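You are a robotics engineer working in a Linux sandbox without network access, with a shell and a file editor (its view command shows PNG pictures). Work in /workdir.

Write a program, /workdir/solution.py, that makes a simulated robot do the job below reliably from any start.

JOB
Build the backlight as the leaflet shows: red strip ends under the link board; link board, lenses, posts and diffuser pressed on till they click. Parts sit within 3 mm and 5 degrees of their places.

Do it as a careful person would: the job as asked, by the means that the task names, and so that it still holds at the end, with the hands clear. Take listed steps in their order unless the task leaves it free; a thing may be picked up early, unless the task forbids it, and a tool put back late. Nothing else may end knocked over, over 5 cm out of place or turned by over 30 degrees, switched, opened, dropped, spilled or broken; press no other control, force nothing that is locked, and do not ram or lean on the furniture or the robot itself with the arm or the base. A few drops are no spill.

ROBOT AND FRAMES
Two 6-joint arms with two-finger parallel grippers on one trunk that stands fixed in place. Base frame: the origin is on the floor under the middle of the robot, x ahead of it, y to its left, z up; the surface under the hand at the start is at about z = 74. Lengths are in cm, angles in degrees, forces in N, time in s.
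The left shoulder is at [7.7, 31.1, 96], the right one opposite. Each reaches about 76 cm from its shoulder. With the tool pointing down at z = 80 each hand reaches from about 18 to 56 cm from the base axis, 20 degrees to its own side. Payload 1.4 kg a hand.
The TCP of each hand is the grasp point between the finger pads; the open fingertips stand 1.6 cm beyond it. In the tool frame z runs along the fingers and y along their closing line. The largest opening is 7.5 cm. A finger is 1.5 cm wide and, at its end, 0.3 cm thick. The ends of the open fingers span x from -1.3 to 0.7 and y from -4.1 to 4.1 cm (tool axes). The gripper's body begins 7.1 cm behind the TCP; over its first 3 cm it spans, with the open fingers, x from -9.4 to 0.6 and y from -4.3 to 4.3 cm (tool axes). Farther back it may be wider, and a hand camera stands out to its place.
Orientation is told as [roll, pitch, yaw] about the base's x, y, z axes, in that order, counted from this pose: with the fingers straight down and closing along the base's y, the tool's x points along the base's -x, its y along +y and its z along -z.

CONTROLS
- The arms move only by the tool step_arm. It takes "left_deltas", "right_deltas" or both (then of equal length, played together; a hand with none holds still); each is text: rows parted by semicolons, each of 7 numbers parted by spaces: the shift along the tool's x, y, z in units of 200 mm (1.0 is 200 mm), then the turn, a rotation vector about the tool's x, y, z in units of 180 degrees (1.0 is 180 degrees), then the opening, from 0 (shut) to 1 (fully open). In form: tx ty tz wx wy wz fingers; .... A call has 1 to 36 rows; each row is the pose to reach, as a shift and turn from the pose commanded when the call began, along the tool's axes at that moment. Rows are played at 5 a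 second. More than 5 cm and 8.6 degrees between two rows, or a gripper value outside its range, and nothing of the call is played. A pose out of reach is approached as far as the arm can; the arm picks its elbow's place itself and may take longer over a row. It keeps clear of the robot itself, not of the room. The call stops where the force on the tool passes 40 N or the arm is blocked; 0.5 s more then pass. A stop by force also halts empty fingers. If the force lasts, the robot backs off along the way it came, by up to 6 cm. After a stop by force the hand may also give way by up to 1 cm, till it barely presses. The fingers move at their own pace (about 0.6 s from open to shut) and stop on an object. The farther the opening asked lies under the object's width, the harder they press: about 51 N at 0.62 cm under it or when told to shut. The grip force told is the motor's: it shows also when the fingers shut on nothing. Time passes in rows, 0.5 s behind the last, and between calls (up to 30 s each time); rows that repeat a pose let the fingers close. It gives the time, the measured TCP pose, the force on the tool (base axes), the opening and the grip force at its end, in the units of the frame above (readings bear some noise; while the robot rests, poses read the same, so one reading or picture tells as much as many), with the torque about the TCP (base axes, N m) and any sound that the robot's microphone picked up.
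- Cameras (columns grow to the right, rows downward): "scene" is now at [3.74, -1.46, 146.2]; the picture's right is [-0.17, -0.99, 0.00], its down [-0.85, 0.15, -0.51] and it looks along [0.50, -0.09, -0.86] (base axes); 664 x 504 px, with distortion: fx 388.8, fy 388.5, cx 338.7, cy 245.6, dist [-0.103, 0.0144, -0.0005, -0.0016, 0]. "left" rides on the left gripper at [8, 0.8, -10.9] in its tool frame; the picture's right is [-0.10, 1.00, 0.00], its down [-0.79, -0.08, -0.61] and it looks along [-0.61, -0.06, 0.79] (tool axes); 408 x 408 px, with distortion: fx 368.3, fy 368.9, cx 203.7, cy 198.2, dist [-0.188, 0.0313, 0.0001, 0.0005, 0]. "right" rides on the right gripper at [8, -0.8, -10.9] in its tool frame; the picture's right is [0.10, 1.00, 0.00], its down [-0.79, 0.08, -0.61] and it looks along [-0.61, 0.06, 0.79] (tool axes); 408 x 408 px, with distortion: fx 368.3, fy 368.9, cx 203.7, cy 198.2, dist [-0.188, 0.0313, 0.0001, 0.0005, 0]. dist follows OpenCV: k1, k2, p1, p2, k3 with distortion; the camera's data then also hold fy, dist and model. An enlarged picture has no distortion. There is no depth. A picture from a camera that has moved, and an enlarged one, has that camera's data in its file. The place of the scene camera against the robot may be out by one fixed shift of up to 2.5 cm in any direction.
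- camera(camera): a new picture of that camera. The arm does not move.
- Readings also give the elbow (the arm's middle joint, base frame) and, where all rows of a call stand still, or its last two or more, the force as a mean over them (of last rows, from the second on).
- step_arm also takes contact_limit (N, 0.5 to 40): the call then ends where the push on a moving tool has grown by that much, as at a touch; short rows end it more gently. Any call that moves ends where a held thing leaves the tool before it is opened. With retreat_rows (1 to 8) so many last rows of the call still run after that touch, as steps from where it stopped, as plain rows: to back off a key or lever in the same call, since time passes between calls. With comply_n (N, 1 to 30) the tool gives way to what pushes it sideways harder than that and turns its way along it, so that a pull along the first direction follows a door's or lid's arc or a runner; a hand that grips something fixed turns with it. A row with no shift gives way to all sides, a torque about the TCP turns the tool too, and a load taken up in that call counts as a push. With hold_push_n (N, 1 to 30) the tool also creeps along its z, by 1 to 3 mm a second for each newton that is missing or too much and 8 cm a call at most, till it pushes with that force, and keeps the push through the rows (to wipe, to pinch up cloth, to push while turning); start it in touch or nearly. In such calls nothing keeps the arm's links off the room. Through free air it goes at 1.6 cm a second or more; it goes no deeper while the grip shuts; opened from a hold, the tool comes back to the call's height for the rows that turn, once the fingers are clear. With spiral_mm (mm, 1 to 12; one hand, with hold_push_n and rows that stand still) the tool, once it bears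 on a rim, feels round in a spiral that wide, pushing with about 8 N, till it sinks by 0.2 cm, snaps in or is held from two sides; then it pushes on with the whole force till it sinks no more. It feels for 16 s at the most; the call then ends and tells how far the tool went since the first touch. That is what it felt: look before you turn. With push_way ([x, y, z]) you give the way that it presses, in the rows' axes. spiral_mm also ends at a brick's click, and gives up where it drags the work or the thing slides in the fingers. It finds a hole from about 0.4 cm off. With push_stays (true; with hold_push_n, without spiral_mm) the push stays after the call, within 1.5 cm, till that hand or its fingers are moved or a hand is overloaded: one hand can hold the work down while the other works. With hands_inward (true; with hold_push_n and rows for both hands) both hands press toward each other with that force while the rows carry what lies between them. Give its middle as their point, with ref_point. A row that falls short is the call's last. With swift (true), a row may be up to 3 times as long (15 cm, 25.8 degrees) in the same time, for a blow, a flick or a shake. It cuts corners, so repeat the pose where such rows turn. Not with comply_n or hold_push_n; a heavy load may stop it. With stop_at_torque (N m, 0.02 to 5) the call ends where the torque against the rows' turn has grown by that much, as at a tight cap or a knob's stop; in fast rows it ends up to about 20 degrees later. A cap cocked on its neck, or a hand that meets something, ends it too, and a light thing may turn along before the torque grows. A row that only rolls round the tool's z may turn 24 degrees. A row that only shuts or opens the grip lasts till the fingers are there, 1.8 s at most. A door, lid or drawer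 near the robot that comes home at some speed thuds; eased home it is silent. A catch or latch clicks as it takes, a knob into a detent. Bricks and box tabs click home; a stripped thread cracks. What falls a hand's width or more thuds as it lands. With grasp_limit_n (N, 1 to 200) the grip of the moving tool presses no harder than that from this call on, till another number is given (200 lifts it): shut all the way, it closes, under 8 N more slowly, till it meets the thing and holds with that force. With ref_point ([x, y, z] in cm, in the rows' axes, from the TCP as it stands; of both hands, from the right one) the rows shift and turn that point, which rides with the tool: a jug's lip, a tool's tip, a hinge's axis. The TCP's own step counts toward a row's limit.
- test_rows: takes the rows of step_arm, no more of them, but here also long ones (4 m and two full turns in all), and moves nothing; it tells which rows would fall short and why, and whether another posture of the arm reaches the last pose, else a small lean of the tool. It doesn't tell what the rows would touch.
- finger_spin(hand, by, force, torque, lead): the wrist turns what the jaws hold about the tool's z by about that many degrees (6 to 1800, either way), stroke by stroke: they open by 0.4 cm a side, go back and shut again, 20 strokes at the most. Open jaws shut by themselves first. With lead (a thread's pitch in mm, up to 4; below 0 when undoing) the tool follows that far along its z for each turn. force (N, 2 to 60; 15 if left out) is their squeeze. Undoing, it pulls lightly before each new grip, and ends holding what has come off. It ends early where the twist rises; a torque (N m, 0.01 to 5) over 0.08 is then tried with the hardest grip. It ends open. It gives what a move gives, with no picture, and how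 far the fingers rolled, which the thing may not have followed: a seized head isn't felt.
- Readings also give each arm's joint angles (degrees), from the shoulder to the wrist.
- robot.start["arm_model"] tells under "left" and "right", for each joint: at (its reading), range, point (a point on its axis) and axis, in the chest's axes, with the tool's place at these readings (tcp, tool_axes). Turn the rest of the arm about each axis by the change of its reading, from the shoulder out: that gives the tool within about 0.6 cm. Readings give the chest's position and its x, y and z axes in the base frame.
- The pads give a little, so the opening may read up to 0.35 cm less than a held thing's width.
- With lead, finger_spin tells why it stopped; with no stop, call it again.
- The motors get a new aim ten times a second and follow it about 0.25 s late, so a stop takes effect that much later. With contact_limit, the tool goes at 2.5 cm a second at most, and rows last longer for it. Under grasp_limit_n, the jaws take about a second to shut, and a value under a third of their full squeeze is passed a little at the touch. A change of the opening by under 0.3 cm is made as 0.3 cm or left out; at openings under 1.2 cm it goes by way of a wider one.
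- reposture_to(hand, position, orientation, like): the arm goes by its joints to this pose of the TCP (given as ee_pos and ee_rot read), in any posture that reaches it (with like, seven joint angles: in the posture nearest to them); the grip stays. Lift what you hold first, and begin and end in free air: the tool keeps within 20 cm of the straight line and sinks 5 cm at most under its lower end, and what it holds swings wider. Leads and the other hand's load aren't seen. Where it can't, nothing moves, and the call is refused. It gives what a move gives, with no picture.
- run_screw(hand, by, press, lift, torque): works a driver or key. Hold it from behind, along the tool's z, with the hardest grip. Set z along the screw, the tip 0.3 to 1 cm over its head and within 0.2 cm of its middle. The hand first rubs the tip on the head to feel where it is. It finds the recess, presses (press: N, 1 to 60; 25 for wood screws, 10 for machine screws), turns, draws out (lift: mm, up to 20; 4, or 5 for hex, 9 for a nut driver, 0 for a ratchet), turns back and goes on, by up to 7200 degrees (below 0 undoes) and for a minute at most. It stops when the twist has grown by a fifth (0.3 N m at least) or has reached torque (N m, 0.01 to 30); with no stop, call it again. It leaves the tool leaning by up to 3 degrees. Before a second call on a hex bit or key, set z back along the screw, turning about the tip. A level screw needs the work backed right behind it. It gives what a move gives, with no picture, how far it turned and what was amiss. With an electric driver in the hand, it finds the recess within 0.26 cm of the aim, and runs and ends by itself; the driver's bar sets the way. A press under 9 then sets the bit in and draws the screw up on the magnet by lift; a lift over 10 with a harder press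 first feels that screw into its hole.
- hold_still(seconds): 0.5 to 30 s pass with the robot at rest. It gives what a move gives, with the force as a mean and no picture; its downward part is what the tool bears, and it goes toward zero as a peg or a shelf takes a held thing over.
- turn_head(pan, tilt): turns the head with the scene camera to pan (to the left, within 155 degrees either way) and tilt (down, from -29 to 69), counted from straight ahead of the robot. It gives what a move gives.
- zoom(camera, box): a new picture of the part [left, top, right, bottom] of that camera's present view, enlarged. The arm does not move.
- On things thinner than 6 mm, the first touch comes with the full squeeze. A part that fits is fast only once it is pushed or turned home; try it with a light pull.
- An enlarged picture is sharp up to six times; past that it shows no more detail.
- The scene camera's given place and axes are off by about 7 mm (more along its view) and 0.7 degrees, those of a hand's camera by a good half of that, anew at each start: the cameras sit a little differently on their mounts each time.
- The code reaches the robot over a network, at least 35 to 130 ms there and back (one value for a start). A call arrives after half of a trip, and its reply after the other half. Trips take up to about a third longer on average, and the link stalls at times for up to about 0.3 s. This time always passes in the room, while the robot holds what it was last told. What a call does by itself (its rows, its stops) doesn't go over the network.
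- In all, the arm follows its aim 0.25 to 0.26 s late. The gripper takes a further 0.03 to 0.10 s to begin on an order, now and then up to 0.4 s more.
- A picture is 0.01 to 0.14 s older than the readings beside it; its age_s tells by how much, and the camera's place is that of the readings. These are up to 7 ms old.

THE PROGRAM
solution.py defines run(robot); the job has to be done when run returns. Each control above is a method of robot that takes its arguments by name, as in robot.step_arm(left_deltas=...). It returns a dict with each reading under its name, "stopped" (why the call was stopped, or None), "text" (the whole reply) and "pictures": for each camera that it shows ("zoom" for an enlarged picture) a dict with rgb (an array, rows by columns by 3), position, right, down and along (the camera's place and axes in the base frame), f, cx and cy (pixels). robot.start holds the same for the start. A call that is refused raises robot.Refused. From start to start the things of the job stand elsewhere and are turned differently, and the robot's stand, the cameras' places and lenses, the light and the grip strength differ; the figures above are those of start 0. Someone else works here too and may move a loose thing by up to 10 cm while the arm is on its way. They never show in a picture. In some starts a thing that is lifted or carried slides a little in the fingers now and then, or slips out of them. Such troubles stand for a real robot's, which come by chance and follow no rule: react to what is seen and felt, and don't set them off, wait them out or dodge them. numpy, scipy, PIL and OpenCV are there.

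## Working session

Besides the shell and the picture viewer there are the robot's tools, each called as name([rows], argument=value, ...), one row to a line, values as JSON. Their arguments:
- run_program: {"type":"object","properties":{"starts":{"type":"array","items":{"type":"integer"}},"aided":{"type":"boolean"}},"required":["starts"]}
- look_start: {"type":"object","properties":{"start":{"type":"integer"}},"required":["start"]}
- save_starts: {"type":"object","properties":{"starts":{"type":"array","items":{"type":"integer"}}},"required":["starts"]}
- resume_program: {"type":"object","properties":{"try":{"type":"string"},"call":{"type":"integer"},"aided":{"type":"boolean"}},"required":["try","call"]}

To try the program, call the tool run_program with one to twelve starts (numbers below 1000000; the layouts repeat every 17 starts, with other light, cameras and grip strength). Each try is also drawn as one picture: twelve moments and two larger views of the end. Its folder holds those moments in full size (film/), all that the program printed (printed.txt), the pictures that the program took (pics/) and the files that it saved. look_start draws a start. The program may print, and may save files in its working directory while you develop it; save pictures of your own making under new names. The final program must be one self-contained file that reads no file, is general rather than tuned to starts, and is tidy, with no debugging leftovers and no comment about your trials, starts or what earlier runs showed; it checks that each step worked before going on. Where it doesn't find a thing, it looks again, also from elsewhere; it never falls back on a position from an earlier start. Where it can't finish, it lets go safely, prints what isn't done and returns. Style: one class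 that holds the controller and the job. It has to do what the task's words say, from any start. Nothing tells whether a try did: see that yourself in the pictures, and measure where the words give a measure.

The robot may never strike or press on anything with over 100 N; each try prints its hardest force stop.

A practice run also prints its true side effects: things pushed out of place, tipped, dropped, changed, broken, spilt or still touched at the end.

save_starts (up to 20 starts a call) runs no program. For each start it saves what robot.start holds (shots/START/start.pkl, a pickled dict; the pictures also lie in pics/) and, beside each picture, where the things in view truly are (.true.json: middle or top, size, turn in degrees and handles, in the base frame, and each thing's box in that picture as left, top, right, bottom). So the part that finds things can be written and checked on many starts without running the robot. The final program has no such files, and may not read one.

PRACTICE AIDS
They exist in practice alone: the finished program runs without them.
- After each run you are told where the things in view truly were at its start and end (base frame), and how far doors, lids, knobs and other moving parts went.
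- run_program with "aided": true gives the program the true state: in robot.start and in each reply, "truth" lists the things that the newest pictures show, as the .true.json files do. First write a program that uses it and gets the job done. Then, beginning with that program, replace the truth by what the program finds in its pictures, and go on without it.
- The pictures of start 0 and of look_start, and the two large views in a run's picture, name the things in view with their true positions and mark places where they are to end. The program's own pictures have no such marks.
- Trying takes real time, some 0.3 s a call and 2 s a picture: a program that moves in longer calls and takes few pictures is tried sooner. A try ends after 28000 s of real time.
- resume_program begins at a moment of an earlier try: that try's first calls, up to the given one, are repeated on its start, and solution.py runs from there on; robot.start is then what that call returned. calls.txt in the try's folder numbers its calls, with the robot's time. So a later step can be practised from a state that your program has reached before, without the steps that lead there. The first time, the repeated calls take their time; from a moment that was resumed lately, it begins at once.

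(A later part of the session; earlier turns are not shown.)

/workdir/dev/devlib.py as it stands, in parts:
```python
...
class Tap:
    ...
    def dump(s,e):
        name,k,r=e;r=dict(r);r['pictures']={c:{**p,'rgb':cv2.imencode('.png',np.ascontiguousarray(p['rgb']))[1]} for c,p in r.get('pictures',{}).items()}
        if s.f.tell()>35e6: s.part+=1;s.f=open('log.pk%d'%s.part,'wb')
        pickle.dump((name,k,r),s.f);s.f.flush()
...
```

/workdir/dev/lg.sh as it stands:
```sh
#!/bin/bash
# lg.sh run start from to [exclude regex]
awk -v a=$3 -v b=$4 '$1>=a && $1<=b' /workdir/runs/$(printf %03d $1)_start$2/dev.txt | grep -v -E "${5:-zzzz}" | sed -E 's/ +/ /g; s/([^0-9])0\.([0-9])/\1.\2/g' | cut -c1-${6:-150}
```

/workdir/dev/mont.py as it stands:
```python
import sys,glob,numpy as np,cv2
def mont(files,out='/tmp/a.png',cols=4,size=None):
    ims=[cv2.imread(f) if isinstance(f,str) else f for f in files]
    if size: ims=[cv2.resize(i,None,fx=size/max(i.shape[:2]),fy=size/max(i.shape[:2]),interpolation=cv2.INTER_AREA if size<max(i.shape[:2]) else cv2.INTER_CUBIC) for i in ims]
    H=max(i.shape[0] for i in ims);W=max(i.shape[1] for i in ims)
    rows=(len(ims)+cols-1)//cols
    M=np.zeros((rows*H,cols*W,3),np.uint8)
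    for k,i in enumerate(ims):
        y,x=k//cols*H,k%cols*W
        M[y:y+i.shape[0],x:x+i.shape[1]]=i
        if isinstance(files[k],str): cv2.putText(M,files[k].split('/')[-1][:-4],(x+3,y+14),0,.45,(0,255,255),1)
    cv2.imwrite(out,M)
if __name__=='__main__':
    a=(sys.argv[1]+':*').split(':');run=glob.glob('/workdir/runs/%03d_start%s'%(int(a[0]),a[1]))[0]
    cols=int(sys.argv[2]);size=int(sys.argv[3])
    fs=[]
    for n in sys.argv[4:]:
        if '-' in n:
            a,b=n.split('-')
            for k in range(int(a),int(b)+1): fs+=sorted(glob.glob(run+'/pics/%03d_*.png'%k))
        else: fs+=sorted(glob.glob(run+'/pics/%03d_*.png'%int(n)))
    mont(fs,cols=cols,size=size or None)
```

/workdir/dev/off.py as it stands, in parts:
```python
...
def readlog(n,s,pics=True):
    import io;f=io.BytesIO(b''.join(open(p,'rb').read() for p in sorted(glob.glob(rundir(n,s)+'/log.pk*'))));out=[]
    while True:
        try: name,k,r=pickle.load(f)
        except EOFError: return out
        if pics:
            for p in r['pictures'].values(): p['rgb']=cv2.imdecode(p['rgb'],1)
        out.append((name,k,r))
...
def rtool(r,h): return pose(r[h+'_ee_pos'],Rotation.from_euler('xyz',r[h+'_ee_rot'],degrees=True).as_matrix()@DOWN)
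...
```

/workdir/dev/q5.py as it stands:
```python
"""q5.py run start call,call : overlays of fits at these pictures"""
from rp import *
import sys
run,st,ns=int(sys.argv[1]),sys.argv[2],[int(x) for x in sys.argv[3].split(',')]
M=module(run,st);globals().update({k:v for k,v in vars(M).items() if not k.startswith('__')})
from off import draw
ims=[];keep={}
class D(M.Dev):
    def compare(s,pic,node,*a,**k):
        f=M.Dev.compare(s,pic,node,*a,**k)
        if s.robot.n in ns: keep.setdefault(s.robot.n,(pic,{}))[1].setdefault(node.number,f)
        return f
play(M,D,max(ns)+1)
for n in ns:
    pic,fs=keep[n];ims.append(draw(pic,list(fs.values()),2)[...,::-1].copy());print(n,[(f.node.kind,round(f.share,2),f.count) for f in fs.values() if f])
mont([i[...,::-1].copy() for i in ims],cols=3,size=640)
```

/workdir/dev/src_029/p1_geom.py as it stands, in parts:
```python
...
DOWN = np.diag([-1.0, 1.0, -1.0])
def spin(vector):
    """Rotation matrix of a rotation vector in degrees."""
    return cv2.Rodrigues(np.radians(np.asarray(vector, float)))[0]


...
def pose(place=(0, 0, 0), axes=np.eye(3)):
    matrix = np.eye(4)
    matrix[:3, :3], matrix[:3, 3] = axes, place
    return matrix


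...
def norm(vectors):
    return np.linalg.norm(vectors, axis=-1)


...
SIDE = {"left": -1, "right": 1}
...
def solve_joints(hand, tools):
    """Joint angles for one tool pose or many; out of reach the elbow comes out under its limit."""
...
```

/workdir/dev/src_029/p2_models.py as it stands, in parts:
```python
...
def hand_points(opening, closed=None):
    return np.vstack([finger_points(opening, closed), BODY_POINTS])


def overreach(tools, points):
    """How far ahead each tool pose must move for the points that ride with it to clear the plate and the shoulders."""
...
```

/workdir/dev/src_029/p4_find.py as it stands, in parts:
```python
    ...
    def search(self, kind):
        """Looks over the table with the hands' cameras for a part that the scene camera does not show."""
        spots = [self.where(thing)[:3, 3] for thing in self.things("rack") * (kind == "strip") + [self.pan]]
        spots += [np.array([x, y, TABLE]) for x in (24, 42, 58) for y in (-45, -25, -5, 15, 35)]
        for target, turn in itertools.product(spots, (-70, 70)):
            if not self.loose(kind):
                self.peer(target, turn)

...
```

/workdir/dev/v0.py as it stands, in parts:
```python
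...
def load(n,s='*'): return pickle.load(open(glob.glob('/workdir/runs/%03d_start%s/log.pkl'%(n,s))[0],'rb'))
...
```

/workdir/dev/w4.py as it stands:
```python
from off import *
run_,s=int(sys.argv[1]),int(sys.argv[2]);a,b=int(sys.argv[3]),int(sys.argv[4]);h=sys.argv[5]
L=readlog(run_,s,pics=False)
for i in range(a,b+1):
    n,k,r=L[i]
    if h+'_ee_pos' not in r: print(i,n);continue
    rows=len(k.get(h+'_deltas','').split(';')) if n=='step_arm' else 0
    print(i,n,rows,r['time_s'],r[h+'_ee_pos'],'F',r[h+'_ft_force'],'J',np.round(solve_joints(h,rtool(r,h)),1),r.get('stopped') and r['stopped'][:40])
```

```bash
cd /workdir; sed -n 1,135p src/p2_models.py
```

```text
# ---------------------------------------------------------------- the parts
# Every part has its origin under its middle. The pan's socket is at its -x
# end and its label on its -y side; a strip's red end is at its -x end.

TABLE = 74.0
PAN_FLOOR, PAN_TOP, RIB_TOP, SOCKET_TOP = 0.45, 3.2, 1.08, 1.81
RIB_Y, SOCKET_X, SOCKET_Y = 4.2, -10.8, 1.7
STRIP_PINS, POST_PINS, LEDS = (-8.5, 7.0), (-5.0, 1.8, 8.6), (-6.0, -0.8, 4.4, 9.6)
STRIP_TOP, MAT_TOP = 0.18, 0.6
COVER_SPOTS = [(0, 0, 3.55), (0, 8.3, 4.45), (0, -8.3, 4.45), (13.3, 0, 4.45), (-13.3, 0, 4.45)]
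PLATE_FRONT, PLATE_SIDE, PLATE_UNDERSIDE, PLATE_TOP = 16.8, 43.5, 80.1, 86.0    # the arms stand on this plate
FINGER_TIP = 1.6
PAD = np.array([(0.66, FINGER_TIP), (-0.5, FINGER_TIP), (-2.43, -0.8), (0.68, -0.8)])


def frame_sides(length, width, thickness):
    for side in (1, -1):
        yield span(0, length / 2), (side * (width / 2 - thickness), side * width / 2)
        yield (side * (length / 2 - thickness), side * length / 2), span(0, width / 2)


def hole(x, y, z, radius, shade):
    return cone(x, y, span(z, 0.001), (radius, radius), shade, shortest=0.05)


def pan_shape():
    solids = [box(span(0, 13.4), span(0, 8.4), (0, PAN_FLOOR)),
              box(span(SOCKET_X, 0.77), span(0, 2.46), (PAN_FLOOR, SOCKET_TOP), DARK)]
    for sides, rim in zip(frame_sides(26.9, 16.91, 0.275), frame_sides(26.9, 16.91, 0.2)):
        wall = box(*sides, (PAN_FLOOR, PAN_TOP - 0.01), DARK, shortest=5, step=0.7)
        wall.edges = wall.edges[(abs(wall.edges[:, :3]) < (13.4, 8.4, 1)).all(axis=1)]
        solids += [wall, box(*rim, (PAN_TOP - 0.01, PAN_TOP), LIGHT, shortest=5, step=0.7)]
    for side in (1, -1):
        solids.append(box((-11.6, 11.2), span(side * RIB_Y, 0.55), (PAN_FLOOR, RIB_TOP)))
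        solids += peg(SOCKET_X, side * SOCKET_Y, (SOCKET_TOP, 2.13, 2.32), (0.25, 0.09), YELLOW)
        for x in STRIP_PINS:
            solids += peg(x, side * RIB_Y, (RIB_TOP, 1.44, 1.58), (0.197, 0.093), YELLOW)
    for x in POST_PINS:
        solids += peg(x, 0, (PAN_FLOOR, 0.84, 1.05), (0.276, 0.115), DARK)
    return shape(solids)


def strip_shape():
    return shape([box((-11.52, 11.46), span(0, 0.892), (0, STRIP_TOP), LIGHT, shortest=1, step=0.45),
                  box((-11.49, -10.135), span(0, 0.782), (STRIP_TOP, 0.66), RED)]
                 + [hole(x, 0, STRIP_TOP, 0.285, DARK) for x in STRIP_PINS]
                 + [piece for x in LEDS for piece in peg(x, 0, (STRIP_TOP, 0.295, 0.465), (0.284, 0.156), YELLOW)])


def board_shape():
    return shape([box(span(0, 0.795), span(0, 5.1), (0, 0.32), GREEN, shortest=1)]
                 + [box(span(0, 0.788), span(y, 0.88), (0.32, 1.07), BEIGE, creases=0.3) for y in (-4.19, 0, 4.19)]
                 + [hole(0, y, 0.32, 0.31, tuple(-part for part in GREEN)) for y in (-SOCKET_Y, SOCKET_Y)])


def lens_shape():
    return shape([cone(0, 0, (0, 0.82), (0.9, 0.9), ANY, creases=1.0, sides=32),
                  cone(0, 0, (0.82, 1.05), (0.87, 0.5), sides=12)])


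def post_shape():
    tip = cone(0, 0, (1.2, 2.7), (0.45, 0.15), ANY, step=0.15)
    tip.edges = tip.edges[tip.edges[:, 2] > 1.21]
    return shape([cone(0, 0, (0, 1.2), (0.655, 0.655), ANY, creases=1.0, sides=24, step=0.15), tip])


def diffuser_shape():
    return shape([box(span(0, 12.74), span(0, 7.74), (1.09, 1.1), LIGHT, step=0.7), box(span(0, 13), span(0, 8), (0.9, 1.09))]
                 + [box(xs, ys, (0, 2), DARK, shortest=5, step=0.7) for xs, ys in frame_sides(27.8, 17.8, 1.16)])


def finger_shape(side):
    """One finger, with the origin on the tool's z axis when it is shut."""
    def ring(z, back, thickness, front=0.67):
        return [(front, 0, z), (front, side * thickness, z), (back, side * 0.6 * thickness, z), (back, 0, z)]
    end = solid(ring(-0.8, -2.43, 0.68), ring(FINGER_TIP, -0.5, 0.27), DARK, step=0.12)
    end.edges = end.edges[end.edges[:, 2] > -0.7]
    return shape([end, solid(ring(-7.5, -8, 3.7, 0.75), ring(-0.7, -2.5, 0.75, 0.75))])


RACK = [(span(-9.6, 0.6), span(0, 5)), (span(9.6, 0.6), span(0, 5)), (span(0, 9), span(0, 0.4))]
SHAPES = {"pan": pan_shape(), "strip": strip_shape(), "board": board_shape(), "lens": lens_shape(),
          "post": post_shape(), "diffuser": diffuser_shape(),
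          "mat": shape([box(span(0, 12.5), span(0, 7.5), (0, MAT_TOP), BLACK, shortest=5, step=0.7)]),
          "rack": shape([box(*bar, (0, top), YELLOW, shortest=1.3, step=0.45) for bar, top in zip(RACK, (1.2, 1.2, 0.4))])}
COUNT = {"pan": 1, "diffuser": 1, "mat": 1, "rack": 1, "strip": 2, "board": 1, "lens": 8, "post": 3}
# The larger things as seen from above: at what height, and which colours fill which rectangles.
PATTERNS = {"pan": (2, [("light", [(span(0, 13.2), span(0, 8.2))])]),
            "diffuser": (1.3, [("white", [(span(0, 12.6), span(0, 7.6))])]),
            "mat": (0.6, [("dark", [(span(0, 12.5), span(0, 7.5))])]),
            "rack": (0.9, [("wood", RACK)]),
            "strip": (0.2, [("white", [((-10, 11.5), span(0, 0.8))]), ("red", [(span(-10.75, 0.6), span(0, 0.7))])]),
            "board": (0.3, [("green", [(span(0, 0.7), span(y, 1.1)) for y in (-2.1, 2.1)])])}
FINGERS = {side: finger_shape(side) for side in (1, -1)}
PALM = shape([box((-9.4, 1.2), span(0, 12), (-10, -6.3))])
GRIPPER = shape([box((-10, 1.2), span(0, 6.4), (-25, -6.6)), box((1, 10), span(0, 3), (-14, -9))])
LIMBS = [shape([box(span(0, 5.5), span(0, 5.5), (-5, length + 5))]) for length in (UPPER_ARM, norm(FOREARM), WRIST)]
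PAN_MOUTH = shape([box(span(0, 13.5), span(0, 8.5), (PAN_TOP - 0.01, PAN_TOP))])
PLATE = shape([box((-17, PLATE_FRONT), span(0, PLATE_SIDE), (PLATE_UNDERSIDE, PLATE_TOP))])


def right_way_up(picture, camera, where):
    """Whether a lens shows its dark hole just when its pose says so."""
    face = carry(where, 0.5 * Z) + 0.45 * Z
    rings = face + np.array([0.2, 0.65])[:, None, None] * turns(15)[:, :3, 0]
    inner, outer = np.median(sample(picture.smooth, project(picture, carry(inverse(camera), rings)))[..., 1], axis=1)
    return abs(where[2, 2]) < 0.8 or (inner < 0.86 * outer) == (where[2, 2] < 0)


def seats():
    """The leaflet's steps: each part's kind, its place in the pan's frame, and the seat of the part that bears it."""
    def seat(kind, place, bearer=None):
        return Record(kind=kind, local=pose(place), bearer=bearer, thing=None)
    strips = [seat("strip", (0, side * RIB_Y, RIB_TOP)) for side in (1, -1)]
    lenses = [seat("lens", carry(strip.local, (x, 0, STRIP_TOP)), strip) for strip in strips for x in LEDS]
    posts = [seat("post", (x, 0, PAN_FLOOR)) for x in POST_PINS]
    return [*strips, seat("board", (SOCKET_X, 0, SOCKET_TOP)), *lenses, *posts, seat("diffuser", (0, 0, PAN_TOP - 0.9))]


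@functools.lru_cache(maxsize=None)
def turns(step):
    return np.array([pose(axes=spin(degrees * Z)) for degrees in range(0, 360, step)])


SYMMETRY = {"strip": turns(360), "board": turns(180), "diffuser": turns(180), "lens": turns(15), "post": turns(15)}
ROUND = {"lens": (0.9, 0.82, 1.05), "post": (0.65, 1.2, 2.7)}    # radius, height of the cylinder, whole height
# From what tilt a part that is let go falls safely upright, onto its side, or upside down.
SAFE_TILT = {"strip": (45, 0, 0), "board": (42, 15, 0), "diffuser": (5, 0, 0), "lens": (36, 14, 14), "post": (24, 13, 0)}
# How high over its seat a part begins to be guided, how high it stays till it is pressed, and how hard that may take.
ENTRY = {"strip": 0.5, "board": 0.5, "lens": 0.28, "post": 0.55, "diffuser": 0.75}
UNPRESSED = {"strip": 0.08, "board": 0.18, "lens": 0.16, "post": 0.16, "diffuser": 0.2}
PUSH = {"strip": 5, "board": 34, "lens": 18, "post": 30, "diffuser": 5}
```

```bash
cd /workdir/dev; export PYTHONPATH=$PYTHONPATH:.; bash lg.sh 29 78 190 212 "peak|guess|blot|true" 130 | grep "hold\|seat" | head -14; bash lg.sh 29 78 226 262 "hold |peak|guess|blot|seat \(|true" 130; python w4.py 29 78 203 212 right; python q5.py 29 78 196,208,247
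```

```text
190 268 hold ((1.00 82 1) (1.00 84 1)) [-.01 -.04 -.05 .14 -.47 -.15]
190 268 holding 1.28 None
192 272 hold ((.99 82 0) (.99 78 0)) [-.00 .00 .01 .04 .01 -.00]
192 272 seat ((pan .96 159 1) (strip .89 72 2))
194 274 hold ((.94 82 0) (.94 82 0)) [-.00 .00 -.00 -.02 .08 -.01]
194 274 seat ((pan .91 145 1) (strip .94 69 2))
196 276 hold ((.81 80 1) (.86 81 0)) [-.03 .00 .02 .12 .49 .02]
196 276 seat ((pan .92 135 0) (strip .90 67 1))
198 277 hold ((.85 81 0) (.87 83 0)) [-.01 .00 .02 .09 .09 -.02]
198 277 seat ((pan .93 143 2) (strip .94 53 3))
201 280 hold ((.85 81 0) (.85 81 0)) [-.00 -.00 -.00 -.01 .18 -.02]
201 280 seat ((pan .86 141 1) (strip .88 68 2))
203 282 hold ((.78 80 1) (.85 81 0)) [-.11 -.01 .03 -.08 2.95 -.38]
203 282 seat ((pan .88 153 1) (strip .94 66 1))
226 304 holding 10.35 None
232 308 miss .41 [-.01 -.03 .00 .20 .05 -.17]
233 310 down [-.03 -.04 .39 -.35 -.33 .18]
234 310 seen down [-.04 -.03 .37 -.49 -.40 .13]
235 312 down [.04 .04 .30 -.33 -.62 .02]
236 312 seen down [.05 .01 .31 -.43 -.68 -.04]
237 313 down [-.03 .10 .27 -.45 -.53 -.03]
238 313 seen down [.03 .08 .30 -.60 -.69 -.11]
239 315 down [.10 -.08 .32 -1.49 -.95 .14]
240 315 seen down [.07 .01 .30 -1.55 -.86 .22]
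241 317 down [.12 -.00 .24 -1.41 -.90 -.18]
242 317 seen down [.07 .04 .22 -1.49 -.87 .02]
243 319 pushed [.03 .08 .19 -1.49 -.89 .11]
247 324 check True .41 [-.03 -.03 .20 -1.01 -.92 -.37]
247 324 NOTE the strip is not down on its place
249 327 pick strip right [41.76 -23.48 75.26] 12.36 18.83 1.28 [-10.76 -.13 1.97] 11.03 False
256 334 at grasp [-.10 .10 -.04 -.09 -.11 .21]
256 334 target err [.00 -.02 .02] tilt 1/2
257 335 width 1.31 [-.09 .10 .06 .07 .09 -.23]
259 337 holding 6.39 None
203 camera
204 step_arm 4 283.6 [30.83, -23.81, 78.6] F [-0.8, -0.2, 0.5] J [ 23.   17.4 133.6  29.3  89.6 -69. ] None
205 step_arm 4 284.9 [30.85, -23.84, 77.46] F [-0.1, 0.4, 0.8] J [ 20.8  18.7 134.9  26.1  86.3 -70.7] None
206 camera
207 step_arm 3 286.6 [30.67, -23.88, 77.07] F [-1.6, -0.1, 2.7] J [ 20.9  19.6 134.9  25.7  86.3 -70.7] None
208 camera
209 step_arm 3 288.2 [30.64, -23.91, 77.04] F [-0.6, -0.1, 3.6] J [ 20.8  19.7 135.   25.8  86.3 -70.8] None
210 camera
211 step_arm 3 289.8 [30.59, -23.92, 77.03] F [-1.9, 0.7, 3.9] J [ 20.7  19.7 134.9  25.9  86.1 -70.8] None
212 camera
196 [('strip', np.float64(0.81), 80), ('pan', np.float64(0.92), 135), ('strip', np.float64(0.9), 67)]
208 [('strip', np.float64(0.85), 81), ('pan', np.float64(0.83), 141), ('strip', np.float64(0.92), 66)]
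247 [('pan', np.float64(0.94), 222), ('strip', np.float64(0.85), 85), ('strip', np.float64(0.95), 116)]
```

View /tmp/a.png

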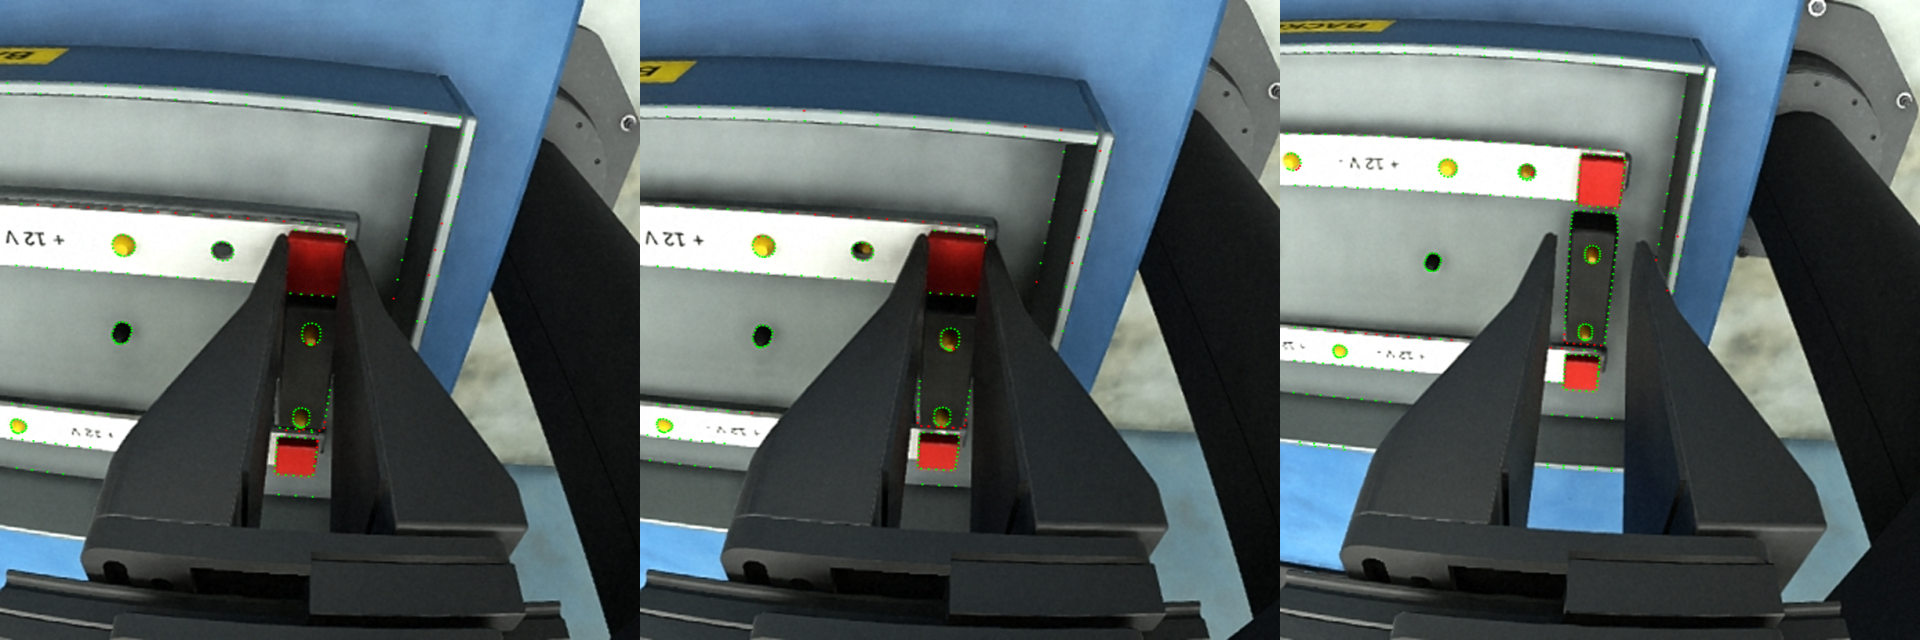

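```bash
cd /workdir/dev; export PYTHONPATH=$PYTHONPATH:.; cat > aimlog.py <<'E'
from off import *
def series(run_,s):
    L=readlog(run_,s,pics=False);out=[]
    if not L: return out
    aim={h:rtool(L[0][2],h) for h in SIDE};known={h:True for h in SIDE};t=0
    for i,(n,k,r) in enumerate(L):
        if n=='reposture_to':
            h=k['hand'];aim[h]=pose(k['position'],Rotation.from_euler('xyz',k['orientation'],degrees=True).as_matrix()@DOWN);known[h]=True
        if n=='step_arm':
            h='left' if 'left_deltas' in k else 'right'
            rows=[np.array(list(map(float,x.split()))) for x in k[h+'_deltas'].split(';')]
            aim[h]=[aim[h]@pose(x[:3]*20,spin(x[3:6]*180)) for x in rows][-1]
            if r['stopped']: known={h:False for h in SIDE}
            if 'out of reach' in r['text']: known[h]=False
            out.append(Record(i=i,h=h,rows=len(rows),still=all(abs(x[:6]).max()<1e-5 for x in rows),aim=solve_joints(h,aim[h]),read=np.delete(r[h+'_joint angles'],2),
                 F=np.array(r[h+'_ft_force']),known=known[h],dt=r['time_s']-t,stop=r['stopped'],gap=aim[h][:3,3]-r[h+'_ee_pos']))
        t=r.get('time_s',t)
    return out
if __name__=='__main__':
    S={}
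    for run_ in (18,26,27,29):
        for d in sorted(glob.glob('/workdir/runs/%03d_start*'%run_)):
            s=d.split('start')[-1];S[run_,int(s)]=series(run_,s)
    pickle.dump(S,open('/tmp/aims.pk','wb'))
E
python aimlog.py; cat > /tmp/t1.py <<'E'
from off import *
S=pickle.load(open('/tmp/aims.pk','rb'))
for key,ser in S.items():
    for j,o in enumerate(ser):
        if o.known and o.still and o.rows>=10 and abs(o.aim-o.read).max()>2.2 and not(key==(29,80) and o.i>112):
            p=ser[j-1]
            print(key,o.i,o.h[0],'J3 %.0f'%o.aim[2],'lag',(p.aim-p.read).round(1),'->',(o.aim-o.read).round(1),'F',p.F.round(),o.F.round(),'dt %.1f'%(o.dt-.2*o.rows))
E
python /tmp/t1.py | sed 's/  */ /g' | cut -c1-170 | head -50
```

```text
(27, 48) 60 r J3 26 lag [ 0. 2.9 -4.6 2.1 -0.3 0.4] -> [ 0. 2.8 -4.5 2.1 -0.3 0.4] F [-2. -2. 1.] [-1. -3. -1.] dt 0.6
(27, 48) 273 l J3 17 lag [-0. 3.2 -3.4 4.6 0.5 -0.2] -> [-0. 3.3 -3.5 4.6 0.5 -0.2] F [ 1. -3. 4.] [ 1. -2. 4.] dt 0.6
(27, 53) 114 l J3 17 lag [ 0.3 3.5 -5.3 3.4 0.2 0.2] -> [ 0.3 3.9 -7. 3.8 0.2 0.2] F [ 0. -1. 4.] [-1. 2. -1.] dt 0.6
(27, 53) 120 l J3 17 lag [ 0.3 3.7 -7.1 6.4 -0.4 0.3] -> [ 0.3 3.7 -7. 6.3 -0.4 0.3] F [ 1. 2. -0.] [ 0. 1. -1.] dt 0.6
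(27, 53) 124 l J3 17 lag [ 0.3 2.9 -5.4 4.9 -0.5 0.4] -> [ 0.3 2.9 -5.4 4.9 -0.5 0.4] F [ 2. -1. -0.] [ 2. -1. 0.] dt 0.6
(27, 53) 127 l J3 17 lag [ 0.1 2.1 -6.2 3.7 -0.2 0.1] -> [ 0.1 2.1 -6.2 3.7 -0.2 0.1] F [-1. -0. -1.] [-0. 0. -1.] dt 0.6
(27, 53) 520 l J3 30 lag [ 0.1 2.5 -4.8 2.3 0.5 0.5] -> [ 0.1 2. -2.8 2. 0.5 0.5] F [-3. -1. 0.] [-1. -0. 0.] dt 0.5
(29, 70) 87 l J3 33 lag [-0. -2.3 1.2 -0.6 -0. -0. ] -> [-0. -2.3 1.2 -0.6 -0. -0. ] F [ 1. -1. -0.] [ 2. -0. -0.] dt 0.6
(29, 70) 369 l J3 31 lag [-0.1 -3.3 7.1 -3.9 0.1 0.3] -> [-0.1 -2.1 3.6 -2.2 0.1 0.2] F [ 1. 0. -0.] [0. 1. 1.] dt 0.5
(29, 70) 382 l J3 28 lag [-0.1 -3.3 4.1 -2.1 -0. -0. ] -> [-0.1 -3.2 3.5 -2.1 -0. -0. ] F [2. 0. 0.] [ 2. 1. -0.] dt 0.6
(29, 71) 184 r J3 35 lag [ 0.1 -0.1 3. -1.5 0.4 0.2] -> [ 0.1 -0.1 3. -1.5 0.4 0.2] F [0. 0. 1.] [0. 0. 0.] dt 0.7
(29, 78) 574 l J3 35 lag [ 0. 0. 2.5 -1.7 -0.3 0.2] -> [ 0. 0. 2.5 -1.7 -0.3 0.2] F [1. 0. 1.] [ 1. -0. 0.] dt 0.5
(29, 78) 823 l J3 33 lag [-0.1 -0.8 3.4 -1.8 0.3 0. ] -> [-0.1 -0.8 3.2 -1.8 0.3 0. ] F [ 2. -0. -0.] [ 0. 1. -0.] dt 0.6
(29, 80) 41 l J3 38 lag [ 0.3 1.9 -2.9 1.7 0.3 0.4] -> [ 0.3 1.8 -2.9 1.7 0.3 0.4] F [-2. 2. -0.] [-2. 1. 1.] dt 0.7
(29, 80) 110 l J3 17 lag [ -0. 2. -10.5 2.1 0. -0. ] -> [-0. 1.2 -9.8 2.2 0.1 -0. ] F [-18. 4. -1.] [ 3. -1. 2.] dt 1.2
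(29, 82) 367 l J3 17 lag [-0.1 1.5 -2.5 1.4 0. -0.1] -> [-0.1 1.5 -2.4 1.4 0. -0.1] F [-1. 0. 2.] [-0. 2. -1.] dt 0.6
```

```bash
cd /workdir/dev; export PYTHONPATH=$PYTHONPATH:.; cat > /tmp/t1.py <<'E'
from off import *
S=pickle.load(open('/tmp/aims.pk','rb'))
g=[];w=[]
for key,ser in S.items():
    for j,o in enumerate(ser):
        if o.known and not(key==(29,80) and o.i>108):
            if norm(o.F)<5: g.append((norm(o.gap),key,o.i,o.rows,o.F))
            if o.still and o.rows>=10: w.append((norm(o.gap),key,o.i,o.F))
            if o.dt-.2*o.rows>1.1 and o.still and o.rows>=10: print('slow',key,o.i,o.dt)
print(len(g),np.percentile([x[0] for x in g],[50,90,99,99.9]))
for x in sorted(g,key=lambda x:-x[0])[:8]: print(x)
print(len(w),np.percentile([x[0] for x in w],[50,90,99]))
for x in sorted(w,key=lambda x:-x[0])[:5]: print(x)
ser=S[26,46]
for o in ser:
    if 96<o.i<108: print(o.i,o.rows,o.aim.round(1),o.read,o.F,o.stop and o.stop[:60])
E
python /tmp/t1.py | sed 's/  */ /g' | cut -c1-200
```

```text
10544 [0.64 1.06 1.69 3.43]
(np.float64(4.013716872989257), (26, 43), 566, 24, array([1.9, 1.4, 2.7]))
(np.float64(3.98191799091982), (27, 61), 637, 23, array([ 2.6, -0.8, 2.3]))
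(np.float64(3.9154429459811624), (27, 61), 471, 27, array([ 1.3, -1. , 3.7]))
(np.float64(3.7419010285460907), (29, 78), 629, 29, array([1.7, 0.2, 2.8]))
(np.float64(3.692573255513345), (29, 68), 116, 20, array([ 1.4, -0.2, 4.1]))
(np.float64(3.6922243271133266), (27, 63), 373, 18, array([1.7, 1. , 3.4]))
(np.float64(3.687091325716772), (27, 61), 470, 7, array([ 0.1, -0.8, 2.4]))
(np.float64(3.647687590977822), (27, 53), 291, 12, array([ 3.3, -1.3, 3.4]))
53 [0.77 1.36 1.91]
(np.float64(2.2445540871409397), (27, 48), 273, array([ 1.3, -1.9, 4.1]))
(np.float64(1.6087710106348376), (29, 68), 414, array([-1. , 0.2, 1.1]))
(np.float64(1.5773074416255268), (29, 70), 87, array([ 1.9, -0.5, -0.4]))
(np.float64(1.5054827064761125), (29, 70), 382, array([ 2.3, 1.4, -0.4]))
(np.float64(1.447617905000586), (29, 71), 184, array([0.2, 0.5, 0.3]))
98 3 [ 13.3 75.6 33.4 51.1 79. -33.8] [ 13.5 75.1 33.4 51.2 79.6 -33.5] [ 0.6 -0.3 0.2] None
99 4 [ 13.3 75.6 33.4 51.1 79. -33.8] [ 13.4 74.9 33.9 51. 79.4 -33.5] [-2.7 0.4 -0.2] None
100 7 [ 13.4 77.7 18.8 64. 79.4 -33.5] [ 13.5 75.6 25.8 62.1 79.4 -33.5] [-9.6 1.5 -1.1] None
102 14 [28.7 31.9 99.3 22.4 98.3 20.9] [28. 32.6 97.3 23. 97.5 20.2] [ 0.3 -0.1 -0.7] stopped in row 14 (left hand): the arm was blocked; the comm
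103 4 [-63.1 10.7 87.4 81.7 88.7 -4.3] [-63.1 11.3 86.8 81.6 88.6 -4.3] [ 0.3 -0.2 -0.3] None
105 4 [28.9 33.5 99.4 22.5 98.4 21. ] [28.7 32.8 98.9 22.9 98.1 20.7] [ 1. -0.5 1.1] None
107 5 [ 28.9 36.4 101.7 16.9 97.3 21. ] [ 28.7 35.7 101.2 17.5 97.6 20.8] [ 1.4 0.2 -0.7] None
```

```bash
cd /workdir/dev; export PYTHONPATH=$PYTHONPATH:.; cat pl1.py | head -30; cat > /tmp/t1.py <<'E'
from off import *
import re
out=pickle.load(open('/workdir/runs/017_start0/probe.pk','rb'))
P=hand_points(2.6);rows=[]
for hand,y,lean,side,yaw,z,Ts,text in out:
    m=re.search(r"rows? (\d+)[^\n]*?meet the robot's body",text)
    o=overreach(Ts,P)
    k=int(m[1])-1 if m else None
    if k is not None and k<len(Ts):
        # model overreach at last good and first bad pose
        first=np.argmax(o>0) if (o>0).any() else len(o)
        rows.append((y,lean,side,yaw,z,Ts[k,0,3],(k-first)*.5))
rows=np.array(rows)
print(len(rows));print(rows[rows[:,-1]<=0]);print(np.histogram(rows[:,-1],np.arange(-1.25,5,.5)))
print([t for *a,t in out if a[1]==30 and a[2]==0 and a[4]==0 and a[5]==82][0][:500])
E
python /tmp/t1.py; grep -h " put " ../runs/02[679]_start*/dev.txt | sed -E 's/.*\[//; s/\]//' | python -c "
import sys,numpy as np
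a=np.loadtxt(sys.stdin);s=np.hypot(a[:,0],a[:,1]);print(len(a),np.sort(s)[-6:],np.sort(a[:,2])[-6:],np.sort(a[:,2])[:3])"
```

```text
from off import *
import re
out=pickle.load(open(rundir(17,0)+'/probe.pk','rb'))
data=[];why={}
for hand,y,lean,side,yaw,z,Ts,text in out:
    m=re.search(r'\(row (\d+): (.*?); short by ([\d.]+) cm',text)
    if not m: data.append((hand,y,lean,side,yaw,z,Ts[-1],False));continue
    k=int(m[1])-1;why[m[2]]=why.get(m[2],0)+1
    if 'body' in m[2] and k>0: data.append((hand,y,lean,side,yaw,z,shifted(Ts[k],.25*X),True))
if __name__=='__main__':
    print(why)
    for key in sorted({(d[2],d[3],d[4]) for d in data}):
        print(key,' | '.join(' '.join('%.0f:%.1f%s'%(d[5],d[6][0,3],'' if d[7] else '-') for d in data if (d[2],d[3],d[4])==key and (d[0],d[1])==hy) for hy in (('left',12),('left',30),('right',-12))))
243
[[  12.   -20.     0.     0.    86.    20.    -0.5]
 [  12.   -20.     0.   100.    86.    19.5    0. ]
 [  12.    40.     0.     0.    90.    18.5   -0.5]
 [  12.    40.     0.   100.    75.5   29.    -0.5]
 [  12.     0.    20.    60.    75.5   29.     0. ]
 [  12.     0.   -20.     0.    86.    19.5    0. ]
 [  12.     0.   -20.   -60.    86.    20.     0. ]
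 [  12.     0.   -20.   100.    86.    19.5    0. ]
 [  30.     0.     0.     0.    82.    22.5   -1. ]
 [  30.     0.     0.     0.    86.    22.    -0.5]
 [  30.     0.     0.    60.    86.    20.     0. ]
 [  30.     0.     0.   -60.    86.    20.     0. ]
 [  30.     0.     0.   100.    82.    22.5    0. ]
 [  30.     0.     0.   100.    86.    20.5    0. ]
 [  30.     0.     0.   100.    90.    19.    -1. ]
 [  30.     0.     0.  -100.    82.    22.5    0. ]
 [  30.     0.     0.  -100.    86.    20.5    0. ]
 [  30.     0.     0.  -100.    90.    19.    -1. ]
 [  30.    25.     0.     0.    75.5   30.5    0. ]
 [  30.    25.     0.     0.    79.    30.5   -1.5]
 [  30.    25.     0.     0.    86.    26.     0. ]
 [  30.    25.     0.     0.    90.    26.5   -0.5]
 [   5.     0.     0.     0.    86.    20.     0. ]]
(array([ 3,  5, 14, 42, 49, 59, 39, 11,  5,  7,  2,  1]), array([-1.25, -0.75, -0.25,  0.25,  0.75,  1.25,  1.75,  2.25,  2.75,  3.25,  3.75,  4.25,  4.75]))
left hand would fall short: row 22, 23, 24, 25, 26, 27, 28, 29, 30, 31, 32, 33, 34, 35, 36 (row 22: the arm would meet the robot's body; short by 0.3 cm and 0.0 degrees; no clear posture reaches the last pose from here)
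231 [0.34132096 0.37054015 0.3992493  0.41048752 0.73082146 9.13888943] [0.45 0.53 0.65 0.88 0.93 2.63] [-0.7  -0.42 -0.36]
```

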